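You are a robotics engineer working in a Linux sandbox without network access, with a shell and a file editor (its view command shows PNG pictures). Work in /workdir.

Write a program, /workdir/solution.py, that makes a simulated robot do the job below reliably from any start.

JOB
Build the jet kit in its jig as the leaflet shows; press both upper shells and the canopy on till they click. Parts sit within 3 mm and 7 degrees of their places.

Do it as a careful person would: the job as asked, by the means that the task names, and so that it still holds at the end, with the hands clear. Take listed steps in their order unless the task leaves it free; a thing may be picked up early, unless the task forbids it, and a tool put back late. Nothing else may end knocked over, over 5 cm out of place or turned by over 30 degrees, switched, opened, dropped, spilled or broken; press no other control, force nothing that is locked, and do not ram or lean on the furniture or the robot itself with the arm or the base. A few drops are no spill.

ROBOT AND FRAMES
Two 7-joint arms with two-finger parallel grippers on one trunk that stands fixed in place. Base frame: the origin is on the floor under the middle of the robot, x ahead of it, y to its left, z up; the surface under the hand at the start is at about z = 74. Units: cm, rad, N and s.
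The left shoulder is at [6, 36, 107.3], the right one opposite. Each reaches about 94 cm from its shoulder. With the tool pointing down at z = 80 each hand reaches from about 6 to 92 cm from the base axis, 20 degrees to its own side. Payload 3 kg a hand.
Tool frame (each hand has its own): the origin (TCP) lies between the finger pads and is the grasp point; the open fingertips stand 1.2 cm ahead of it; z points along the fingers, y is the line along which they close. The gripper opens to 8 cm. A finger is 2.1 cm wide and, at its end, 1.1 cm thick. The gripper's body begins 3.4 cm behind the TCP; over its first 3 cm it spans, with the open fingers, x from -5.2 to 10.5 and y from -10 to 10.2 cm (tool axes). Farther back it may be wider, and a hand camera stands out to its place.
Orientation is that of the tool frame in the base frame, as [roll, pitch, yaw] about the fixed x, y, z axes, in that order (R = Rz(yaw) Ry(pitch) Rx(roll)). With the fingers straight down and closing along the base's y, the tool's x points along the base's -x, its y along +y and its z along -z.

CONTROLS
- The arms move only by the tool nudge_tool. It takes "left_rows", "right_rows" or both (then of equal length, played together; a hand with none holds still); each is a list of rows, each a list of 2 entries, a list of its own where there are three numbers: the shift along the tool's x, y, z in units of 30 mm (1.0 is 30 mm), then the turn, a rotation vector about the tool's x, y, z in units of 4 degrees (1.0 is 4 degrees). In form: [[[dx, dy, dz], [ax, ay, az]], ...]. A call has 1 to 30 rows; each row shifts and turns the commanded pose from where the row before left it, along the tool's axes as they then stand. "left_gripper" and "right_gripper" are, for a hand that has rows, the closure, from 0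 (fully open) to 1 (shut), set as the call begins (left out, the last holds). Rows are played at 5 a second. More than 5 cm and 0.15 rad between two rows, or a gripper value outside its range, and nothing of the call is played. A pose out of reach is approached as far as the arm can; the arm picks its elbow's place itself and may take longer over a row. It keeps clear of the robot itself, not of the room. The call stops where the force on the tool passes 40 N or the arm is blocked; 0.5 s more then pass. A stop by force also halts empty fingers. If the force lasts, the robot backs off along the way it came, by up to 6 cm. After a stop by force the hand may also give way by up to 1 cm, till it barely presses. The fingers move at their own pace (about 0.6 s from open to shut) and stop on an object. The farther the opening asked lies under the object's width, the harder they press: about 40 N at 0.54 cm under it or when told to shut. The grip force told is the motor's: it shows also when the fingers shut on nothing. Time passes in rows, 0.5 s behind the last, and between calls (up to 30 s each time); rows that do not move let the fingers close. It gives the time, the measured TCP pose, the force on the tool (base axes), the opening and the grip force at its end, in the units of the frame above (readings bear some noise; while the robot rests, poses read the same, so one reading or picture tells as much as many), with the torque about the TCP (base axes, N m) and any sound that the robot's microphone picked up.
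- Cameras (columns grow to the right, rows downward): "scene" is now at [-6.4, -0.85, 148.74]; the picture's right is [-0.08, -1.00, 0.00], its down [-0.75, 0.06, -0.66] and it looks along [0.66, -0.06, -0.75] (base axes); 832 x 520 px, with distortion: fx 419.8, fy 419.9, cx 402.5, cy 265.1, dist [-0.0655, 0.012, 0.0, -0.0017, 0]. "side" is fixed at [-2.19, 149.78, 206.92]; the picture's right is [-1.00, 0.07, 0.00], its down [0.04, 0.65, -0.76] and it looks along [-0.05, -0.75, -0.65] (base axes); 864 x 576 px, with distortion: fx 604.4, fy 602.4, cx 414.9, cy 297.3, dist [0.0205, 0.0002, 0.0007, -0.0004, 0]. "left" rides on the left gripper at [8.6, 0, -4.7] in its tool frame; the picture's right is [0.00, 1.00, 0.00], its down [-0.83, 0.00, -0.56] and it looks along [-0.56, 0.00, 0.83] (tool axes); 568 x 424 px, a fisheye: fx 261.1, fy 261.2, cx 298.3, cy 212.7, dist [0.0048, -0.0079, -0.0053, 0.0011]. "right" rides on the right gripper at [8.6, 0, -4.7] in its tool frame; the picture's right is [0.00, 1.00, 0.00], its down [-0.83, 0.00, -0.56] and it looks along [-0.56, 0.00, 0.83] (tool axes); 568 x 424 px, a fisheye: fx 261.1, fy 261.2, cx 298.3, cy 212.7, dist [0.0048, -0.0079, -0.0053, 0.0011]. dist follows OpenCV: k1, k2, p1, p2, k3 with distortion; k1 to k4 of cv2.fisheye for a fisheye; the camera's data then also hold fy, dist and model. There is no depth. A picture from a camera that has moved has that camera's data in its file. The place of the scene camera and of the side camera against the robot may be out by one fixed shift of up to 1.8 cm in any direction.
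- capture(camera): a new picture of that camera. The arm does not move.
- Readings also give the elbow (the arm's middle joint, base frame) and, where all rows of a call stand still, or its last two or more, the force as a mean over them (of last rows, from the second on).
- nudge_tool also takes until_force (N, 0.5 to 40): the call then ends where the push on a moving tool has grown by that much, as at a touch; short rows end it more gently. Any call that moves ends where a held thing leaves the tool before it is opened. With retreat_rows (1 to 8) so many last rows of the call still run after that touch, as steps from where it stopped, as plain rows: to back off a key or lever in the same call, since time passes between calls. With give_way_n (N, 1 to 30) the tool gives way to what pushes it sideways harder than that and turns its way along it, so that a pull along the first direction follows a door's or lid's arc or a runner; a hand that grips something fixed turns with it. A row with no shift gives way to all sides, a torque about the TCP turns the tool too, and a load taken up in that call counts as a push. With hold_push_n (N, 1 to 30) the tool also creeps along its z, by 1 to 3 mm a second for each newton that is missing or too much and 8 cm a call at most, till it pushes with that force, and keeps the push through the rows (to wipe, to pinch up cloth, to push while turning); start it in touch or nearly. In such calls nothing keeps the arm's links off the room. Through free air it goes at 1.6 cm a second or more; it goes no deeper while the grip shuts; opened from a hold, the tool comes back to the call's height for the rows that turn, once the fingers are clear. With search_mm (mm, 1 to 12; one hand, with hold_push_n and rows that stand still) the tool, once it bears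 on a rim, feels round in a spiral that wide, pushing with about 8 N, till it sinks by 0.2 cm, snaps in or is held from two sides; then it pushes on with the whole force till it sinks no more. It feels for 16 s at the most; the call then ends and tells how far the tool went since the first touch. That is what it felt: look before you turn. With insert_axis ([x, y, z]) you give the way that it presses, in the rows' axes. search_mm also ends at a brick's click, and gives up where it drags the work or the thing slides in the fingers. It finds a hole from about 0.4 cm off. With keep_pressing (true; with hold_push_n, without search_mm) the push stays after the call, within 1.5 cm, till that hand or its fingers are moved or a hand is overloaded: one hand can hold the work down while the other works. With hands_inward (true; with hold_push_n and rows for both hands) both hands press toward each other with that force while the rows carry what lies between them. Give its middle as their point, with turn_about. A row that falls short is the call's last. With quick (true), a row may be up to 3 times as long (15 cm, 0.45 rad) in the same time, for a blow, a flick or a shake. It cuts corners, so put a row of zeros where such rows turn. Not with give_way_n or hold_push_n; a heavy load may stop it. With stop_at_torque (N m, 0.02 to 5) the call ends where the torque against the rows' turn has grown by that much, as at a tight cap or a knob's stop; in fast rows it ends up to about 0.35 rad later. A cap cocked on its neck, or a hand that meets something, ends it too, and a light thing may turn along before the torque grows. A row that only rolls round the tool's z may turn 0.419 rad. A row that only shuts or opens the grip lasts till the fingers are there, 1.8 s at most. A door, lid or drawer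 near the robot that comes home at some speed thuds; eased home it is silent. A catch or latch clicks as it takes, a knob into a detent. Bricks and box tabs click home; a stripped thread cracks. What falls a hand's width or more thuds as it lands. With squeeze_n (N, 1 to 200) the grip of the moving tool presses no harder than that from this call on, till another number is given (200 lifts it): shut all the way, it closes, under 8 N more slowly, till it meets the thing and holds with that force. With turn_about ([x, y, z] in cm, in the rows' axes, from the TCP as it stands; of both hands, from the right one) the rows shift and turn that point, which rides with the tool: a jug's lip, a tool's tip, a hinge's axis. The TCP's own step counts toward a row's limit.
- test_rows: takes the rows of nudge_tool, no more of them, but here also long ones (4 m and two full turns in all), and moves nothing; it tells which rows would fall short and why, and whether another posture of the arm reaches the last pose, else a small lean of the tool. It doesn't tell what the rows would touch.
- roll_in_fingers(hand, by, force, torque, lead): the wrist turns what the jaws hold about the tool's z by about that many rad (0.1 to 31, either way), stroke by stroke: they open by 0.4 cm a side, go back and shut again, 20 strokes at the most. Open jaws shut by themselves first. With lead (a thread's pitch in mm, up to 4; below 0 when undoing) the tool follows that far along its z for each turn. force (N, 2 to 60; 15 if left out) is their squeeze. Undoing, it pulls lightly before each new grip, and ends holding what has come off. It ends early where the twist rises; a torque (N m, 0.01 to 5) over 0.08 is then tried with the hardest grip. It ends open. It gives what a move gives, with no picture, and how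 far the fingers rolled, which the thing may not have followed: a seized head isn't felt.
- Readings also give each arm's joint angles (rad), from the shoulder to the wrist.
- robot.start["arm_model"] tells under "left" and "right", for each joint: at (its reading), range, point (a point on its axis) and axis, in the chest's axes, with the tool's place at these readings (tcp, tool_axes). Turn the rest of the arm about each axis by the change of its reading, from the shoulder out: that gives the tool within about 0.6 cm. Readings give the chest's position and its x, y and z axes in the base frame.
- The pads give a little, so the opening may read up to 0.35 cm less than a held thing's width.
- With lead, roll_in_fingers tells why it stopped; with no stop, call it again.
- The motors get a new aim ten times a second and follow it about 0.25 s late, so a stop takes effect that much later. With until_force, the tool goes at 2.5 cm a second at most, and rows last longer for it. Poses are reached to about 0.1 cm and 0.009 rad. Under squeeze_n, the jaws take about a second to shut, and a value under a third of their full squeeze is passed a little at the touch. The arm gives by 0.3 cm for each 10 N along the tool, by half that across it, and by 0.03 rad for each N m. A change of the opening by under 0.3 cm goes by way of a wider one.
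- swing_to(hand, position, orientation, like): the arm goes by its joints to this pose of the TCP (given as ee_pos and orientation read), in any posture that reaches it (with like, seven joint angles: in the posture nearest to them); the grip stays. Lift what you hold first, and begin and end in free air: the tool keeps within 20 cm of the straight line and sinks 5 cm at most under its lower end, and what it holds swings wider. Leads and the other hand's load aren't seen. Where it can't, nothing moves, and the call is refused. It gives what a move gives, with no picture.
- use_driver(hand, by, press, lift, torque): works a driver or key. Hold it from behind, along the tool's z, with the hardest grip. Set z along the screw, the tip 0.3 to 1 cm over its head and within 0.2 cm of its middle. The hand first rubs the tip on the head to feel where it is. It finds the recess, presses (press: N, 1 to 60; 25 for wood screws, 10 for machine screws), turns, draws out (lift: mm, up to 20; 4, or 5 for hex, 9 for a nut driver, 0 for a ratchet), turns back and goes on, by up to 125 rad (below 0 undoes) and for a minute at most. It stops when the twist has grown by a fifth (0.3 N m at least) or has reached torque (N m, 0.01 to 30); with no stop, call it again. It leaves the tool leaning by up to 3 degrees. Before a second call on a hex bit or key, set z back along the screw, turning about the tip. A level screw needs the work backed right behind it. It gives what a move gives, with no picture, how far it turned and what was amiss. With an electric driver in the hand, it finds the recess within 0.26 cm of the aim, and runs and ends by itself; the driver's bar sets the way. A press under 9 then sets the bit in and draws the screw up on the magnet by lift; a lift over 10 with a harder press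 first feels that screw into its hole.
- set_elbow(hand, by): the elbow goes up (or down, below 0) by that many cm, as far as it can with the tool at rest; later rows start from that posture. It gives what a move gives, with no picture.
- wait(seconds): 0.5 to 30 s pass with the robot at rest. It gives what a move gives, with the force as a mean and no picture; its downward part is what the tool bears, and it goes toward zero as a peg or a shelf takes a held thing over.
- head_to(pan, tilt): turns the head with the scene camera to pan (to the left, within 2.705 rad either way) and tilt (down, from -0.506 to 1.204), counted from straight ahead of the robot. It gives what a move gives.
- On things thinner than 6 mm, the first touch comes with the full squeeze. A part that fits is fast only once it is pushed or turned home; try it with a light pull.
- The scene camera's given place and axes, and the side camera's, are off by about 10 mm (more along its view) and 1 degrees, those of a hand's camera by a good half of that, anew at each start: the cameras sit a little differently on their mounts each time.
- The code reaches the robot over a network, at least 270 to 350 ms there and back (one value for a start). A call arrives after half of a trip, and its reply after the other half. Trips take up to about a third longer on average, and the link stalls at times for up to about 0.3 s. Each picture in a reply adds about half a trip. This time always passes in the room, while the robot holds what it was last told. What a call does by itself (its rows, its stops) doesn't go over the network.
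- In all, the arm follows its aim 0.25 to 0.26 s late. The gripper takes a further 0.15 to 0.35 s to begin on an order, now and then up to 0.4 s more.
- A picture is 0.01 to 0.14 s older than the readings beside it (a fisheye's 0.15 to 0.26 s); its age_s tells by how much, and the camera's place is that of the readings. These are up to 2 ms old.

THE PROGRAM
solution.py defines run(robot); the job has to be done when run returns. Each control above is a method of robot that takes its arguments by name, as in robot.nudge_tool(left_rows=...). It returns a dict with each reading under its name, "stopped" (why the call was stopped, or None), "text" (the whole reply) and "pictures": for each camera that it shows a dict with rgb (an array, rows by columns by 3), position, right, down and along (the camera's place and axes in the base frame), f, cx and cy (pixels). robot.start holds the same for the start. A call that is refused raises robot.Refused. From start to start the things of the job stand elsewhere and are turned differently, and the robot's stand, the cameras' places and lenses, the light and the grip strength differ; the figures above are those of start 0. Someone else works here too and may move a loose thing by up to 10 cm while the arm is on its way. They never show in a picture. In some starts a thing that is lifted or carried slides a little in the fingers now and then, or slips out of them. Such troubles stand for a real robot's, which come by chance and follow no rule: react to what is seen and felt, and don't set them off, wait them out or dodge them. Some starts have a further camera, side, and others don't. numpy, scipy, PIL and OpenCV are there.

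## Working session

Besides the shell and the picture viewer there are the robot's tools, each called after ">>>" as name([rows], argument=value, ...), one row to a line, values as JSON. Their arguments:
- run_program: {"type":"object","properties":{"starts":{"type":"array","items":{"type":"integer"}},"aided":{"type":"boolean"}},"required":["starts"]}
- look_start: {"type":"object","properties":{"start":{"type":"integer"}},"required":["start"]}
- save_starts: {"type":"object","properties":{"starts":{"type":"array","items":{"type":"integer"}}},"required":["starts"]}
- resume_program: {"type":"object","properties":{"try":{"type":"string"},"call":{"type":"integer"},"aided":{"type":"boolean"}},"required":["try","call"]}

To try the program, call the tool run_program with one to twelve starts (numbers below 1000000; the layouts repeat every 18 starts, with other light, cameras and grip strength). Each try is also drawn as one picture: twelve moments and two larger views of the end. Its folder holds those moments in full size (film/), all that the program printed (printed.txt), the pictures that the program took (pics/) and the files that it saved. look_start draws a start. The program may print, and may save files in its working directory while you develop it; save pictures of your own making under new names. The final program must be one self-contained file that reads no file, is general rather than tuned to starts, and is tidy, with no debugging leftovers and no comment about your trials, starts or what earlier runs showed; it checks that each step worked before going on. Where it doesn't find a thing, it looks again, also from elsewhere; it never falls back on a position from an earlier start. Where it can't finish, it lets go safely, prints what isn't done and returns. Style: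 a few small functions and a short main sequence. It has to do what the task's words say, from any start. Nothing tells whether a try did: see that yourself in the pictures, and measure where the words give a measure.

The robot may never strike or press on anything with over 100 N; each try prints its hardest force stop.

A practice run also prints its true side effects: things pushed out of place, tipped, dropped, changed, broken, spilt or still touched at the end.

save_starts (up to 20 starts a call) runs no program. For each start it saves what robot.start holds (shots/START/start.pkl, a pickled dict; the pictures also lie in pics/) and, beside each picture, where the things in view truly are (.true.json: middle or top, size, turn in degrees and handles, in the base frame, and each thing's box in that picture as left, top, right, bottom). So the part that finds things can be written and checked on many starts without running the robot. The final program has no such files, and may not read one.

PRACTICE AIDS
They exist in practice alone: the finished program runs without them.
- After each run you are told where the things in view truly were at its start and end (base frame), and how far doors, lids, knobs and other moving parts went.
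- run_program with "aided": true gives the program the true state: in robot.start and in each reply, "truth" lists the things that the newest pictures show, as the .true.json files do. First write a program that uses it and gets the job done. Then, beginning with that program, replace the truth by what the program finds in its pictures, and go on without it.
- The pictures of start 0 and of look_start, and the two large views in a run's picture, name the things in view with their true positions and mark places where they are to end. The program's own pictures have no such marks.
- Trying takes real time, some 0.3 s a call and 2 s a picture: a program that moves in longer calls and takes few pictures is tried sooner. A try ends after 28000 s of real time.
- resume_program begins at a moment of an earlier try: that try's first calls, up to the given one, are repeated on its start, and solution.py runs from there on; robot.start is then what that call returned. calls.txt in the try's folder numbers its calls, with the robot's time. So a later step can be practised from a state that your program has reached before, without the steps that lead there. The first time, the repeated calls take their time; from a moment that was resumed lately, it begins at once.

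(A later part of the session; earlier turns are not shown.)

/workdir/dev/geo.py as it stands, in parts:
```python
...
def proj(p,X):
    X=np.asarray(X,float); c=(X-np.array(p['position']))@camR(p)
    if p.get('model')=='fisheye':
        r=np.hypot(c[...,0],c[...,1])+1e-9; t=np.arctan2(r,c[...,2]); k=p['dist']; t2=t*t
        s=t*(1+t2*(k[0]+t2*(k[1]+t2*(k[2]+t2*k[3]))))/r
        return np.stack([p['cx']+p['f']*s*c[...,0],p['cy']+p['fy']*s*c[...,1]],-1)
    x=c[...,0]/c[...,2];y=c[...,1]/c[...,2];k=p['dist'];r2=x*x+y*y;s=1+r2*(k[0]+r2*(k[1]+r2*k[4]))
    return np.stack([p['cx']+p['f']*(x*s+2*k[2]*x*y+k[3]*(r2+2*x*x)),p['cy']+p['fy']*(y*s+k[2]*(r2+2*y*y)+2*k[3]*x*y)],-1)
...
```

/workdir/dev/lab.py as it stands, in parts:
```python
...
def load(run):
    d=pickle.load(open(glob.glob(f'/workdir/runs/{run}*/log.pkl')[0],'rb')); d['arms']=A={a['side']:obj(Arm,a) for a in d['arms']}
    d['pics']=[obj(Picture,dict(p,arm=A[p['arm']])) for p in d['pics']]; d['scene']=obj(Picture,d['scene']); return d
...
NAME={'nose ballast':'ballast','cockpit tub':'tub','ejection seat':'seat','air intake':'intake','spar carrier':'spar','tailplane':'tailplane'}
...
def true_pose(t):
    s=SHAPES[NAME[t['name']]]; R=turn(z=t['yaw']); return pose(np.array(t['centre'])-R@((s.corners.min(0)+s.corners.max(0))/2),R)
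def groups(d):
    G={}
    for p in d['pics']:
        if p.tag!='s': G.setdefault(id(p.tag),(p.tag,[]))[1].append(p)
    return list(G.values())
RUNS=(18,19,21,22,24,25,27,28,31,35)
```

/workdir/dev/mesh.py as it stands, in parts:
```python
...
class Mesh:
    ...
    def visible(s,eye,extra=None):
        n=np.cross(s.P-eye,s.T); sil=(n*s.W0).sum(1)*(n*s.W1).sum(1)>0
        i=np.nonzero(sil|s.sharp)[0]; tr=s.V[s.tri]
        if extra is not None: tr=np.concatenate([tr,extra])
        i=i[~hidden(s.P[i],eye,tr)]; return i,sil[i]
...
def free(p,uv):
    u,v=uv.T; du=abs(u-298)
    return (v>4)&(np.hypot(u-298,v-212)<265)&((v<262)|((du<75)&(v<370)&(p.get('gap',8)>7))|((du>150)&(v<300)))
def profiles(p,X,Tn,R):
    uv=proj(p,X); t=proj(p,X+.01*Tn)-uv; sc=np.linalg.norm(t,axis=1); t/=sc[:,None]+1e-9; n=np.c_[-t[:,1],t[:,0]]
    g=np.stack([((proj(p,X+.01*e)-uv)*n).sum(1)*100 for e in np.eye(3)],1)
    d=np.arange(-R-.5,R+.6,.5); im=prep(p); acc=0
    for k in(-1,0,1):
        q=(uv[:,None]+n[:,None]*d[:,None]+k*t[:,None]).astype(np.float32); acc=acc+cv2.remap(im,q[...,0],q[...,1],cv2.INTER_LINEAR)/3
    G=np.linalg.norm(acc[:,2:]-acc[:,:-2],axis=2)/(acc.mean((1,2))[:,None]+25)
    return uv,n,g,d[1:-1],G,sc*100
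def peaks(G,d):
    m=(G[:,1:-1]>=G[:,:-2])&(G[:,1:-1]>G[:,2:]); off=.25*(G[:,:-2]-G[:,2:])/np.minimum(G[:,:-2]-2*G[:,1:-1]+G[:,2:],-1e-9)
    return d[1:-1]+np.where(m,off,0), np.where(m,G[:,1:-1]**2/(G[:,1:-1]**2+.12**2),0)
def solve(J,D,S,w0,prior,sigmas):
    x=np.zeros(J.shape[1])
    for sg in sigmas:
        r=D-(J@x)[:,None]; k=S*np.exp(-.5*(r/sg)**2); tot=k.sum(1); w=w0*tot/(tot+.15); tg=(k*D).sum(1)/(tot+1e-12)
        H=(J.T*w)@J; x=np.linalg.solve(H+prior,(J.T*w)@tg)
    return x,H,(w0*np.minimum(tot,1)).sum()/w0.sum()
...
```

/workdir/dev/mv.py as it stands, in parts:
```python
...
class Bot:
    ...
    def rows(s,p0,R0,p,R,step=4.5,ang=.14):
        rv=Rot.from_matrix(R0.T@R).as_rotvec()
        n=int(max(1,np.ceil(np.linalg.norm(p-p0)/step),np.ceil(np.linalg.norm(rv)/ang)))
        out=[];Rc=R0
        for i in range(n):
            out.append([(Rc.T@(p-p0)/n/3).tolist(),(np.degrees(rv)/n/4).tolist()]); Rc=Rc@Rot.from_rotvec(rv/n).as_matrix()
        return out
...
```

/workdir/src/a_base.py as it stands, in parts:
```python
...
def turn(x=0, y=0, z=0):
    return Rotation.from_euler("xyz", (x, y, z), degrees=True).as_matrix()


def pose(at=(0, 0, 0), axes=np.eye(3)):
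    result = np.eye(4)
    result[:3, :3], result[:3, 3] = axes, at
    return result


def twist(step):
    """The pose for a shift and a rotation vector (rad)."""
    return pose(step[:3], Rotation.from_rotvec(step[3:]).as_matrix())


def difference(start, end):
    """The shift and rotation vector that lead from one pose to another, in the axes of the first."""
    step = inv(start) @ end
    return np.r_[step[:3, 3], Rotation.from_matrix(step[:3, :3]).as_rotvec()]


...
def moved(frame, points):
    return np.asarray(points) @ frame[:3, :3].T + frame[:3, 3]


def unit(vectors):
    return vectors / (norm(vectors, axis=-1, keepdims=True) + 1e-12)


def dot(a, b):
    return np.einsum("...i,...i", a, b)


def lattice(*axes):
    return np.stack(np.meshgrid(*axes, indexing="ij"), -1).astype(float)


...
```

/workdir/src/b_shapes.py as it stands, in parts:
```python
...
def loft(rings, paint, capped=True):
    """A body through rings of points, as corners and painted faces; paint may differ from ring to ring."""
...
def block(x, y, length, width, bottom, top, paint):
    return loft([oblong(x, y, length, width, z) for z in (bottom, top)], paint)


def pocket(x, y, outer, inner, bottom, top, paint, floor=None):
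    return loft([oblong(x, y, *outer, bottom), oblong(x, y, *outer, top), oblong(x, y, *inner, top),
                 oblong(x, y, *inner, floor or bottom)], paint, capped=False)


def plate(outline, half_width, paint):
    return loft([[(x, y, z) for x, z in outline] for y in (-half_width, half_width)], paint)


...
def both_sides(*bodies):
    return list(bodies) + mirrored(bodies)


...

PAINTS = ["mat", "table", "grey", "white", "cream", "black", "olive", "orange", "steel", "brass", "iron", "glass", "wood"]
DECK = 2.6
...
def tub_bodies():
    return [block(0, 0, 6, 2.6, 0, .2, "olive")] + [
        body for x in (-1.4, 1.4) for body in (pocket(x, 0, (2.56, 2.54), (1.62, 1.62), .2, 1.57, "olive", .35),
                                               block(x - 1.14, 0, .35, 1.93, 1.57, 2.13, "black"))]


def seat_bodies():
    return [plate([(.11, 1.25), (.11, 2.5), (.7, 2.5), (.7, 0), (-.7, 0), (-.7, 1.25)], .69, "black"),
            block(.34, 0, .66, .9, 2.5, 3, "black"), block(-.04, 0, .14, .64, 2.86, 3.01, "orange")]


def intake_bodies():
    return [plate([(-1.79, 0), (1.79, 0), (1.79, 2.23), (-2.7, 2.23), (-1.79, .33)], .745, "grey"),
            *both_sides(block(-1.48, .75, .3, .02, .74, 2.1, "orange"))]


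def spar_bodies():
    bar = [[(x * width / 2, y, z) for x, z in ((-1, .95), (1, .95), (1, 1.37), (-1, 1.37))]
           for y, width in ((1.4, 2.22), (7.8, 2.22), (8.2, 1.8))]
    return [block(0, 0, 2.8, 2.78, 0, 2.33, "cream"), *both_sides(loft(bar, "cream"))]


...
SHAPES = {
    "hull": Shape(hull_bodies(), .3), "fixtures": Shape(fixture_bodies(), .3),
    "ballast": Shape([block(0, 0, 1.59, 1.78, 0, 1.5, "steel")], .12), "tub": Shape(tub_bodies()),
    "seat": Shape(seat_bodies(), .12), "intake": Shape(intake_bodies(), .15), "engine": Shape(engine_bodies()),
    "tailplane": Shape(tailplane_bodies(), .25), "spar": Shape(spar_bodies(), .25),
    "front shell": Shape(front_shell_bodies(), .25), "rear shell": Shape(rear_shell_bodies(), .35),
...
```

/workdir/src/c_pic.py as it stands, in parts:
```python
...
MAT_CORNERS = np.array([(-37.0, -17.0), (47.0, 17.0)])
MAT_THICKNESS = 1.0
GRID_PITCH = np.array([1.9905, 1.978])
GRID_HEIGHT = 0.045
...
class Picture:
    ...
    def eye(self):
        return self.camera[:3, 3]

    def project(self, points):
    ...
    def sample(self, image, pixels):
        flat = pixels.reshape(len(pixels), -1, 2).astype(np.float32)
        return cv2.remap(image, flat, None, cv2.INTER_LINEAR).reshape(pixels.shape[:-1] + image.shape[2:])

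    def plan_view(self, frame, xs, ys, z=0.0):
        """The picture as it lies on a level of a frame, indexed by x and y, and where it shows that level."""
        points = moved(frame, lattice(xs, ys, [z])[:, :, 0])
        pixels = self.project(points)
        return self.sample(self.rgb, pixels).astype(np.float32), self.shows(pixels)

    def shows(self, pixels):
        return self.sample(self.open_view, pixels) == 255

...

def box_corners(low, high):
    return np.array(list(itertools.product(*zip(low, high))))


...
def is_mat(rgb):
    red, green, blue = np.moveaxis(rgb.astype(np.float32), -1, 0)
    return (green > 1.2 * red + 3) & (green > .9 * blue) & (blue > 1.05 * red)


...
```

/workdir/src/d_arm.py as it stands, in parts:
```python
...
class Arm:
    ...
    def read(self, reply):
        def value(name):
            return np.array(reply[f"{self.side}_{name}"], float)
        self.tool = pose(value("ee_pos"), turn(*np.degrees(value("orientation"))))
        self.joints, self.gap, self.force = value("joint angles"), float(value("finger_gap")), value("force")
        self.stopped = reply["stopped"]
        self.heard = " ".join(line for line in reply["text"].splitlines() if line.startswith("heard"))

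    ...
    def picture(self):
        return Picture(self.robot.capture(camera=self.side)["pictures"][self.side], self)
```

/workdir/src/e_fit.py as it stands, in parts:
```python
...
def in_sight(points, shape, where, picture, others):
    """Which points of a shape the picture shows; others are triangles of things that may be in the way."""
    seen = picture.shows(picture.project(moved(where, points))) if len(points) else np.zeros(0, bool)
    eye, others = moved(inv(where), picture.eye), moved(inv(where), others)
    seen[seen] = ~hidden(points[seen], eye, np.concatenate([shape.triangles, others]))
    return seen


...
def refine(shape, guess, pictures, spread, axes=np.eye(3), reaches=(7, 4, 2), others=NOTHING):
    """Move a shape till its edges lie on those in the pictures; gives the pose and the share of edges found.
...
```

View /workdir/v/a.png

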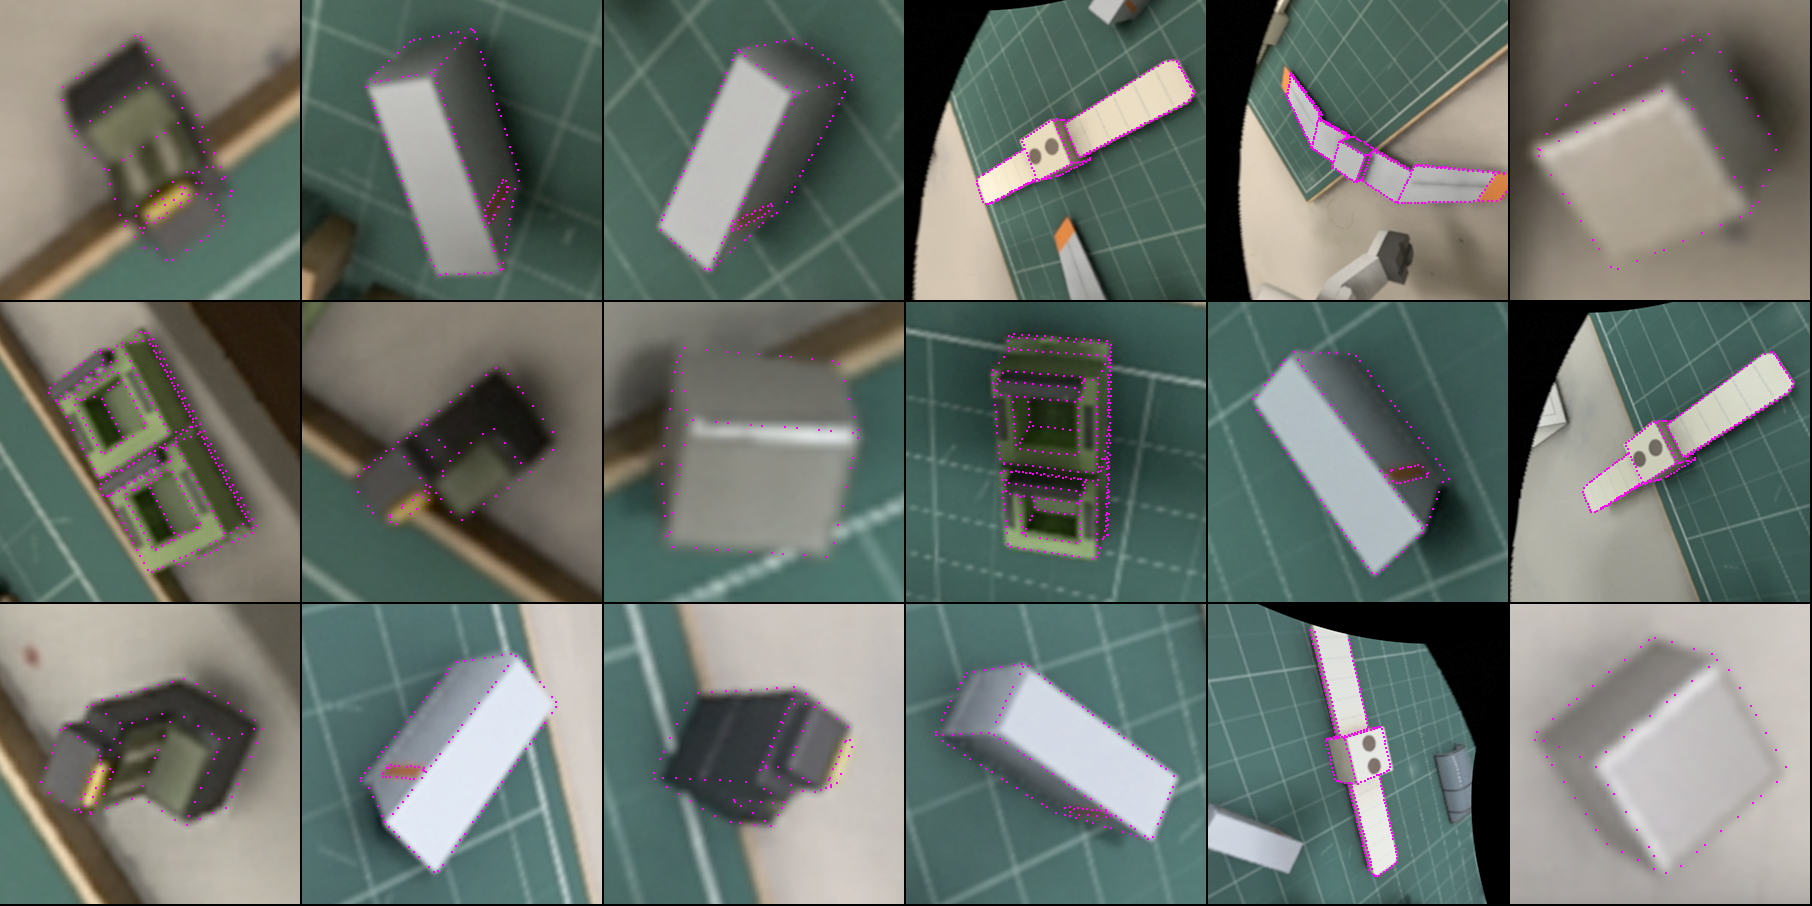

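```bash
cd /workdir; cat >> dev/lab.py <<'E'
def old(p):
    C=p.camera; return dict(rgb=p.rgb,position=C[:3,3],right=C[:3,0],down=C[:3,1],along=C[:3,2],f=p.focal[0],fy=p.focal[1],cx=p.centre[0],cy=p.centre[1],dist=p.dist,model='fisheye',gap=p.gap)
def multifit(build,par,inst,dof=(0,1,5),its=2,step=.15):
    """inst: [(T,pics)]; joint fit of the dimensions over all instances"""
    import mesh as M
    names=list(par); par=dict(par); inst=[[T,[old(p) for p in P]] for T,P in inst]; dof=list(dof); k=len(dof)
    for R in (4,3,2,2)[-its-1:]:
        me=M.Mesh(build(**par),step); dP=[me.pts(np.vstack([v for v,f in build(**{**par,n:par[n]+.01})]))-me.P for n in names]; rows=[]
        for j,(T,L) in enumerate(inst):
            for p in L:
                i,sil=me.visible(moved(inv(T),p['position'])); X=moved(T,me.P[i]); ok=M.free(p,M.proj(p,X)); i=i[ok];X=X[ok]
                if len(i)<3: continue
                uv,n,g,d,G,sc=M.profiles(p,X,me.T[i]@T[:3,:3].T,R); gl=g@T[:3,:3]; J=np.zeros((len(i),len(names)+k*len(inst)))
                J[:,:len(names)]=np.stack([(gl*q[i]).sum(1)*100 for q in dP],1); J[:,len(names)+k*j:][:,:k]=np.c_[gl,np.cross(me.P[i],gl)][:,dof]
                rows.append((J,*M.peaks(G,d),np.minimum(sc*me.len[i]/3,1)))
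        J,D,S,w=map(np.concatenate,zip(*rows)); x,H,sup=M.solve(J,D,S,w,np.eye(J.shape[1])*100,np.geomspace(R*.45,.6,8))
        for n,v in zip(names,x): par[n]+=v
        for j,it in enumerate(inst): e=np.zeros(6); e[dof]=x[len(names)+k*j:][:k]; it[0]=it[0]@twist(e)
    sd=np.sqrt(np.diag(inv(H+np.eye(len(H))))); print(len(inst),'sup %.2f'%sup,', '.join(f'{n}={par[n]:.2f}'+('?' if s>.015 else '') for n,s in zip(names,sd)))
    return par,[T for T,_ in inst]
E
cat > /tmp/a.py <<'E'
exec(open('/workdir/dev/lab.py').read())
I={}
for r in RUNS:
    d=load(f'022_start{r}')
    for t,P in groups(d):
        if t['tilt']>1 or (r==21 and 'spar' in t['name']): continue
        T=true_pose(t); T[2,3]=round(T[2,3]); I.setdefault(NAME[t['name']],[]).append((T,P))
def spar(l,w,h,bw,z0,z1,ty,ey,ew):
    bar=[[(x*wd/2,y,z) for x,z in((-1,z0),(1,z0),(1,z1),(-1,z1))] for y,wd in((w/2,bw),(ty,bw),(ey,ew))]
    return [block(0,0,l,w,0,h,'cream'),*both_sides(loft(bar,'cream'))]
multifit(spar,dict(l=2.8,w=2.78,h=2.3,bw=2.22,z0=.7,z1=1.15,ty=7.8,ey=8.2,ew=1.8),I['spar'],its=3)
def intake(l,h0,h1,lip,k,w,sx,sw,s0,s1): return [plate([(-l,0),(l,0),(l,h1),(lip,h0),(-l,k)],w,'grey'),*both_sides(block(sx,.75,sw,.02,s0,s1,'orange'))]
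multifit(intake,dict(l=1.79,h0=2.23,h1=2.3,lip=-2.7,k=.33,w=.745,sx=-1.48,sw=.3,s0=.74,s1=2.1),I['intake'],its=3)
multifit(lambda l,w,h:[block(0,0,l,w,0,h,'steel')],dict(l=1.59,w=1.78,h=1.5),I['ballast'],its=3)
def tub(l,w,t,x,bl,bw,il,iw,h,fl,dx,dl,dw,dh): return [block(0,0,l,w,0,t,'olive')]+[b for s in(-x,x) for b in(pocket(s,0,(bl,bw),(il,iw),t,h,'olive',fl),block(s+dx,0,dl,dw,h,dh,'black'))]
multifit(tub,dict(l=6,w=2.6,t=.2,x=1.4,bl=2.56,bw=2.54,il=1.62,iw=1.62,h=1.57,fl=.35,dx=-1.14,dl=.35,dw=1.93,dh=2.13),I['tub'],its=3)
def seat(l,w,h,b,bh,hx,hl,hw,hh,yx,yl,yw,y0,y1,c0,cw,ch,c1,cb):
    return [plate([(b,h),(b,bh),(l,bh),(l,0),(-l,0),(-l,h)],w,'black'),block(hx,0,hl,hw,bh,hh,'black'),block(yx,0,yl,yw,y0,y1,'orange'),plate([(c0,h),(b,h),(b,cb),(c1,cb),(c1,ch),(c0,ch)],cw,'olive')]
multifit(seat,dict(l=.7,w=.69,h=1.2,b=.15,bh=2.5,hx=.34,hl=.66,hw=.9,hh=3,yx=-.04,yl=.14,yw=.64,y0=.86+2,y1=3.01,c0=-.65,cw=.5,ch=1.3,c1=.05,cb=2.3),I['seat'],its=3)
def tail(l,w,h,z,t0,t1,a0,b0,y1,b1,y2,a2,b2,y3,a3,b3,z3):
    bl=lambda st,p:loft([[(a,y,zz-t),(b,y,zz-t),(b,y,zz+t),(a,y,zz+t)] for y,a,b,t,zz in st],p)
    return [block(0,0,l,w,0,h,'grey'),*both_sides(bl([(w/2,a0,b0,t0,z),(y1,a0,b0,t0,z)],'grey'),bl([(y1,a0,b1,t0,z),(y2,a2,b2,t1,z3),(y3,a3,b3,t1,z3)],['grey','orange']))]
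multifit(tail,dict(l=2.39,w=2.39,h=1.82,z=.7,t0=.15,t1=.08,a0=-1.4,b0=1.41,y1=4.43,b1=1.93,y2=8.58,a2=1.8,b2=3.88,y3=9.5,a3=2.5,b3=4.31,z3=.7),I['tailplane'],its=3)
E
python3 /tmp/a.py
```

```text
8 sup 0.71 l=2.81, w=2.79, h=2.35, bw=2.24, z0=0.76, z1=1.17, ty=7.81?, ey=8.19, ew=1.66?
17 sup 0.62 l=1.66, h0=2.17, h1=2.33, lip=-2.79, k=0.05?, w=0.73, sx=-1.54, sw=0.29, s0=0.73?, s1=2.21
10 sup 0.55 l=1.53, w=1.72, h=1.51
9 sup 0.58 l=5.88, w=2.43, t=0.17, x=1.39, bl=2.78, bw=2.58, il=1.79, iw=1.63, h=1.56, fl=0.36, dx=-1.03, dl=0.31, dw=1.94, dh=2.13
19 sup 0.58 l=0.65, w=0.68, h=1.33, b=0.11, bh=2.52, hx=0.32, hl=0.64, hw=0.89, hh=3.02, yx=-0.06, yl=0.14, yw=0.63, y0=3.00, y1=3.00, c0=-0.65, cw=0.53, ch=1.40, c1=-0.02, cb=2.46
5 sup 0.66 l=2.39, w=2.38, h=1.82, z=0.84, t0=0.00, t1=-0.00, a0=-1.40, b0=1.41, y1=4.45, b1=1.94, y2=8.60, a2=1.81, b2=3.89, y3=9.51, a3=2.49, b3=4.34, z3=0.78
```

```bash
cd /workdir
python3 - <<'E'
s=open('src/b_shapes.py').read()
def rep(a,b):
    global s
    assert a in s,a
    s=s.replace(a,b)
rep('((-1, .95), (1, .95), (1, 1.37), (-1, 1.37))','((-1, .76), (1, .76), (1, 1.17), (-1, 1.17))')
rep('((1.4, 2.22), (7.8, 2.22), (8.2, 1.8))','((1.4, 2.23), (7.8, 2.23), (8.2, 1.7))')
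rep('block(0, 0, 2.8, 2.78, 0, 2.33, "cream")','block(0, 0, 2.8, 2.8, 0, 2.35, "cream")')
rep('(1.79, 2.23), (-2.7, 2.23), (-1.79, .33)], .745','(1.79, 2.33), (-2.67, 2.17), (-1.79, .4)], .735')
rep('block(-1.48, .75, .3, .02, .74, 2.1, "orange")','block(-1.41, .74, .3, .02, .74, 2.18, "orange")')
rep('block(0, 0, 1.59, 1.78, 0, 1.5, "steel")','block(0, 0, 1.54, 1.73, 0, 1.51, "steel")')
rep('''[block(0, 0, 6, 2.6, 0, .2, "olive")] + [
        body for x in (-1.4, 1.4) for body in (pocket(x, 0, (2.56, 2.54), (1.62, 1.62), .2, 1.57, "olive", .35),
                                               block(x - 1.14, 0, .35, 1.93, 1.57, 2.13, "black"))]''','''[block(0, 0, 5.95, 2.56, 0, .18, "olive")] + [
        body for x in (-1.39, 1.39) for body in (pocket(x, 0, (2.76, 2.58), (1.74, 1.63), .18, 1.56, "olive", .35),
                                                 block(x - 1.03, 0, .31, 1.94, 1.56, 2.13, "black"))]''')
rep('''[plate([(.11, 1.25), (.11, 2.5), (.7, 2.5), (.7, 0), (-.7, 0), (-.7, 1.25)], .69, "black"),
            block(.34, 0, .66, .9, 2.5, 3, "black"), block(-.04, 0, .14, .64, 2.86, 3.01, "orange")]''','''[plate([(.12, 1.3), (.12, 2.52), (.67, 2.52), (.67, 0), (-.67, 0), (-.67, 1.3)], .68, "black"),
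            plate([(-.65, 1.3), (.12, 1.3), (.12, 2.46), (0, 2.46), (0, 1.41), (-.65, 1.41)], .53, "khaki"),
            block(.34, 0, .64, .89, 2.52, 3.02, "black"), block(-.05, 0, .14, .63, 2.88, 3.02, "yellow")]''')
rep('"glass", "wood"]','"glass", "wood",\n          "khaki", "yellow"]')
open('src/b_shapes.py','w').write(s)
s=open('src/c_pic.py').read()
rep('''GRID_PITCH =''','''TABLE_CORNERS = np.array([(-61.0, -20.8), (70.5, 40.0)])
GRID_CROSSING = np.array([1.0, .99])
GRID_PITCH =''')
rep('''def box_corners(''','''def within(corners, points, margin=0.0):
    return ((points[..., :2] > corners[0] + margin) & (points[..., :2] < corners[1] - margin)).all(-1)


def lighting(picture, mat):
    """What to add to a picture's log colours so that mat and table look as they do under a standard light."""
    eye, span = moved(inv(mat), picture.eye), np.arange(-25, 25, .7)
    spots = lattice(eye[0] + span, eye[1] + span)
    view, shown = picture.plan_view(mat, eye[0] + span, eye[1] + span, -.3)
    on_mat = shown & within(MAT_CORNERS, spots, 1) & is_mat(view)
    on_table = shown & within(TABLE_CORNERS, spots, 1) & ~within(MAT_CORNERS, spots, -1) & (spots[..., 1] < 19)
    ratios = np.vstack([(57, 88, 78) / (view[on_mat] + 2), (170, 160, 144) / (view[on_table] + 2)])
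    return np.median(np.log(ratios), axis=0) if len(ratios) > 20 else np.zeros(3)


def tones(rgb, light):
    """Log brightness and two log colour ratios under the standard light."""
    red, green, blue = np.moveaxis(np.log(rgb.astype(np.float32) + 2) + np.float32(light), -1, 0)
    return np.stack([(red + green + blue) / 3, red - green, blue - green], -1)


def box_corners(''')
open('src/c_pic.py','w').write(s)
E
cat >> dev/lab.py <<'E'
LAID=[('engine',(11.17,-11,1.0)),('engine',(20.97,-11,1.0)),('nozzle',(27.84,-12.47,1.1)),('nozzle',(33.64,-12.47,1.1)),('fin',(41.28,-8.15,0)),('fin',(41.28,-12.95,0)),('starboard wing',(39.83,.5,1.74)),('port wing',(29.83,13,1.74)),('nose cone',(-15.5,-13.03,1.72)),('hull',(0,0,0))]
def exact(d):
    m=d['mat']; return pose((round((m[0,3]-.5)/5)*5+.5,round(m[1,3]/5)*5,75),turn(z=-90))
def nearby(P,c,r=19): return [p for p in P if norm((p.eye-c)[:2])<r and p.shows(p.project(np.array([c])))[0]]
E
cat > /tmp/a.py <<'E'
exec(open('/workdir/dev/lab.py').read())
S={}; F={}
def add(k,T,P):
    s=SHAPES[k]
    for p in P:
        eye=moved(inv(T),p.eye); ok=in_sight(s.skin,s,T,p,NOTHING)&(np.abs(dot(s.normals,unit(eye-s.skin)))>np.random.rand(len(s.skin)))
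        if not ok.any(): continue
        t=tones(p.sample(p.rgb,p.project(moved(T,s.skin[ok]))),p.light)
        for c in set(s.paints[ok]): S.setdefault((PAINTS[c],k),[]).append(t[s.paints[ok]==c])
for r in RUNS:
    d=load(f'022_start{r}'); M=exact(d); SV=[p for p in d['pics'] if p.tag=='s']
    for p in d['pics']: p.light=lighting(p,M)
    for p in d['pics'][::2]:
        xs,ys=np.arange(-59,69,1.),np.arange(-20,19,1.); v,sh=p.plan_view(M,xs,ys); L=lattice(xs,ys); sh&=norm(L-moved(inv(M),p.eye)[:2],axis=-1)<18
        S.setdefault(('mat',''),[]).append(tones(v[sh&is_mat(v)&within(MAT_CORNERS,L,1)],p.light)); S.setdefault(('table',''),[]).append(tones(v[sh&~within(MAT_CORNERS,L,-1.5)],p.light))
    for t,P in groups(d):
        if t['tilt']>1 or (r==21 and 'spar' in t['name']): continue
        k=NAME[t['name']]; T,sup=refine(SHAPES[k],true_pose(t),P,(.5,.5,.5,10,10,10)); add(k,T,P); F.setdefault(k,[]).append(np.r_[difference(true_pose(t),T)*[1,1,1,57,57,57],sup])
    ex=[('rear shell',M@pose((2.58,11.5,0)))]*(r in(18,19,22,24,27,31,35))+[('front shell',pose((50.94,29.15,75),turn(z=161.6))),('canopy',pose((50.04,39.42,74),turn(z=177.2)))]*(r==18)
    for k,T0 in [(k,M@pose(a)) for k,a in LAID]+ex:
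        P=nearby(SV,moved(T0,SHAPES[k].centre)); T,sup=refine(SHAPES[k],T0,P,(.5,.5,.5,3,5,5),reaches=(4,3,2)); add(k,T,P); F.setdefault(k,[]).append(np.r_[difference(T0,T)*[1,1,1,57,57,57],sup])
for k,v in F.items(): print(k,len(v),np.median(v,0),np.std(v,0))
for k in sorted(S):
    v=np.vstack(S[k]); q=np.percentile(v,[16,50,84],axis=0); print(k,len(v),q[1],(q[2]-q[0])/2)
pickle.dump(S,open('/tmp/S.pkl','wb'))
E
python3 /tmp/a.py
```

```text
seat 19 [ 0.02  0.01  0.03 -0.05 -0.15 -0.01  0.62] [0.04 0.04 0.03 0.35 0.53 0.39 0.05]
intake 17 [-0.03 -0.    0.08 -0.1  -0.19 -0.02  0.67] [0.04 0.05 0.03 1.07 0.42 0.43 0.05]
spar 8 [-0.05 -0.01 -0.02 -0.02  0.03 -0.04  0.79] [0.04 0.02 0.05 0.14 0.28 0.09 0.04]
tailplane 5 [-0.05 -0.01  0.02  0.1  -0.15 -0.01  0.66] [0.04 0.01 0.03 0.15 0.18 0.15 0.07]
ballast 10 [-0.02  0.02  0.09  0.26  0.87 -0.03  0.6 ] [0.05 0.03 0.03 1.3  1.7  0.73 0.06]
tub 9 [ 0.02  0.01  0.06 -0.   -0.43 -0.28  0.6 ] [0.03 0.04 0.02 0.59 0.55 0.32 0.05]
engine 20 [ 0.   -0.01  0.   -0.28 -0.45  0.09  0.57] [0.05 0.05 0.03 0.79 0.3  0.19 0.07]
nozzle 20 [-0.03 -0.03 -0.02 -0.16  0.05 -0.08  0.66] [0.07 0.04 0.06 0.35 1.12 0.3  0.07]
fin 20 [ 0.14 -0.06 -0.    0.37 -1.33  0.79  0.61] [0.12 0.08 0.08 0.87 1.04 0.83 0.07]
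starboard wing 10 [-0.13  0.01  0.13 -0.64 -1.16 -0.36  0.65] [0.07 0.05 0.03 0.25 0.69 0.05 0.05]
port wing 10 [-0.08 -0.02  0.1   0.03  0.69  0.27  0.68] [0.07 0.04 0.04 0.12 0.57 0.07 0.04]
nose cone 10 [-0.02  0.03 -0.04  0.36 -0.27  0.01  0.6 ] [0.02 0.02 0.01 0.39 0.26 0.2  0.06]
hull 10 [-0.01 -0.01 -0.05  0.01 -0.01  0.    0.58] [0.05 0.04 0.03 0.23 0.13 0.04 0.06]
rear shell 7 [-0.02  0.05  0.08 -0.41 -0.25 -0.06  0.47] [0.06 0.04 0.03 0.62 0.12 0.13 0.04]
front shell 1 [-0.02  0.03  0.    0.91  0.14  0.16  0.59] [0. 0. 0. 0. 0. 0. 0.]
canopy 1 [-0.04 -0.01  0.01 -0.99 -0.07 -0.07  0.65] [0. 0. 0. 0. 0. 0. 0.]
('black', 'nose cone') 4617 [ 3.95 -0.01 -0.02] [0.33 0.05 0.04]
('black', 'seat') 3986 [ 3.52 -0.02 -0.1 ] [0.66 0.13 0.09]
('black', 'tub') 508 [ 4.17 -0.03 -0.08] [0.48 0.06 0.17]
('brass', 'engine') 6480 [ 4.3   0.31 -0.56] [0.44 0.08 0.13]
('cream', 'spar') 5851 [ 5.34  0.03 -0.14] [0.2  0.03 0.04]
('glass', 'canopy') 596 [ 4.79 -0.11  0.01] [0.2  0.03 0.02]
('grey', 'front shell') 743 [ 4.63 -0.05 -0.01] [0.6  0.04 0.03]
('grey', 'hull') 2047 [ 4.71 -0.05 -0.02] [0.34 0.02 0.02]
('grey', 'intake') 8170 [ 5.13 -0.04 -0.01] [0.55 0.03 0.03]
('grey', 'port wing') 15367 [ 5.36 -0.04  0.02] [0.12 0.01 0.01]
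('grey', 'rear shell') 10565 [ 5.21 -0.06  0.01] [0.25 0.02 0.01]
('grey', 'starboard wing') 9562 [ 5.26 -0.04  0.01] [0.12 0.01 0.01]
('grey', 'tailplane') 4364 [ 5.16 -0.03  0.  ] [0.13 0.02 0.02]
('iron', 'canopy') 62 [ 4.54 -0.04 -0.04] [0.2  0.06 0.05]
('iron', 'front shell') 109 [ 4.2   0.   -0.01] [0.3  0.03 0.01]
('iron', 'nozzle') 9184 [ 4.08  0.09 -0.16] [0.47 0.07 0.06]
('khaki', 'seat') 1589 [ 4.19 -0.03 -0.27] [0.42 0.04 0.09]
('mat', '') 66371 [ 4.31 -0.4  -0.12] [0.23 0.06 0.02]
('olive', 'tub') 4286 [ 4.37 -0.15 -0.45] [0.6  0.06 0.17]
('orange', 'fin') 4210 [ 4.12  0.6  -0.73] [0.29 0.18 0.27]
('orange', 'front shell') 22 [ 4.25  0.15 -0.12] [0.13 0.11 0.03]
('orange', 'intake') 191 [ 3.94  0.33 -0.33] [0.26 0.18 0.21]
('orange', 'port wing') 1051 [ 4.94  0.48 -0.51] [0.21 0.1  0.19]
('orange', 'starboard wing') 632 [ 4.87  0.5  -0.53] [0.14 0.11 0.21]
('orange', 'tailplane') 252 [ 4.73  0.48 -0.54] [0.25 0.13 0.18]
('steel', 'ballast') 3199 [ 5.04  0.   -0.06] [0.82 0.15 0.06]
('steel', 'engine') 3163 [ 4.62  0.01 -0.1 ] [0.39 0.05 0.05]
('table', '') 23197 [ 5.07  0.05 -0.11] [0.14 0.01 0.02]
('white', 'fin') 354 [ 4.44  0.27 -0.33] [0.18 0.11 0.09]
('white', 'hull') 32279 [ 5.2   0.01 -0.06] [0.25 0.02 0.02]
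('yellow', 'seat') 199 [ 4.83  0.12 -0.54] [0.24 0.06 0.14]
```

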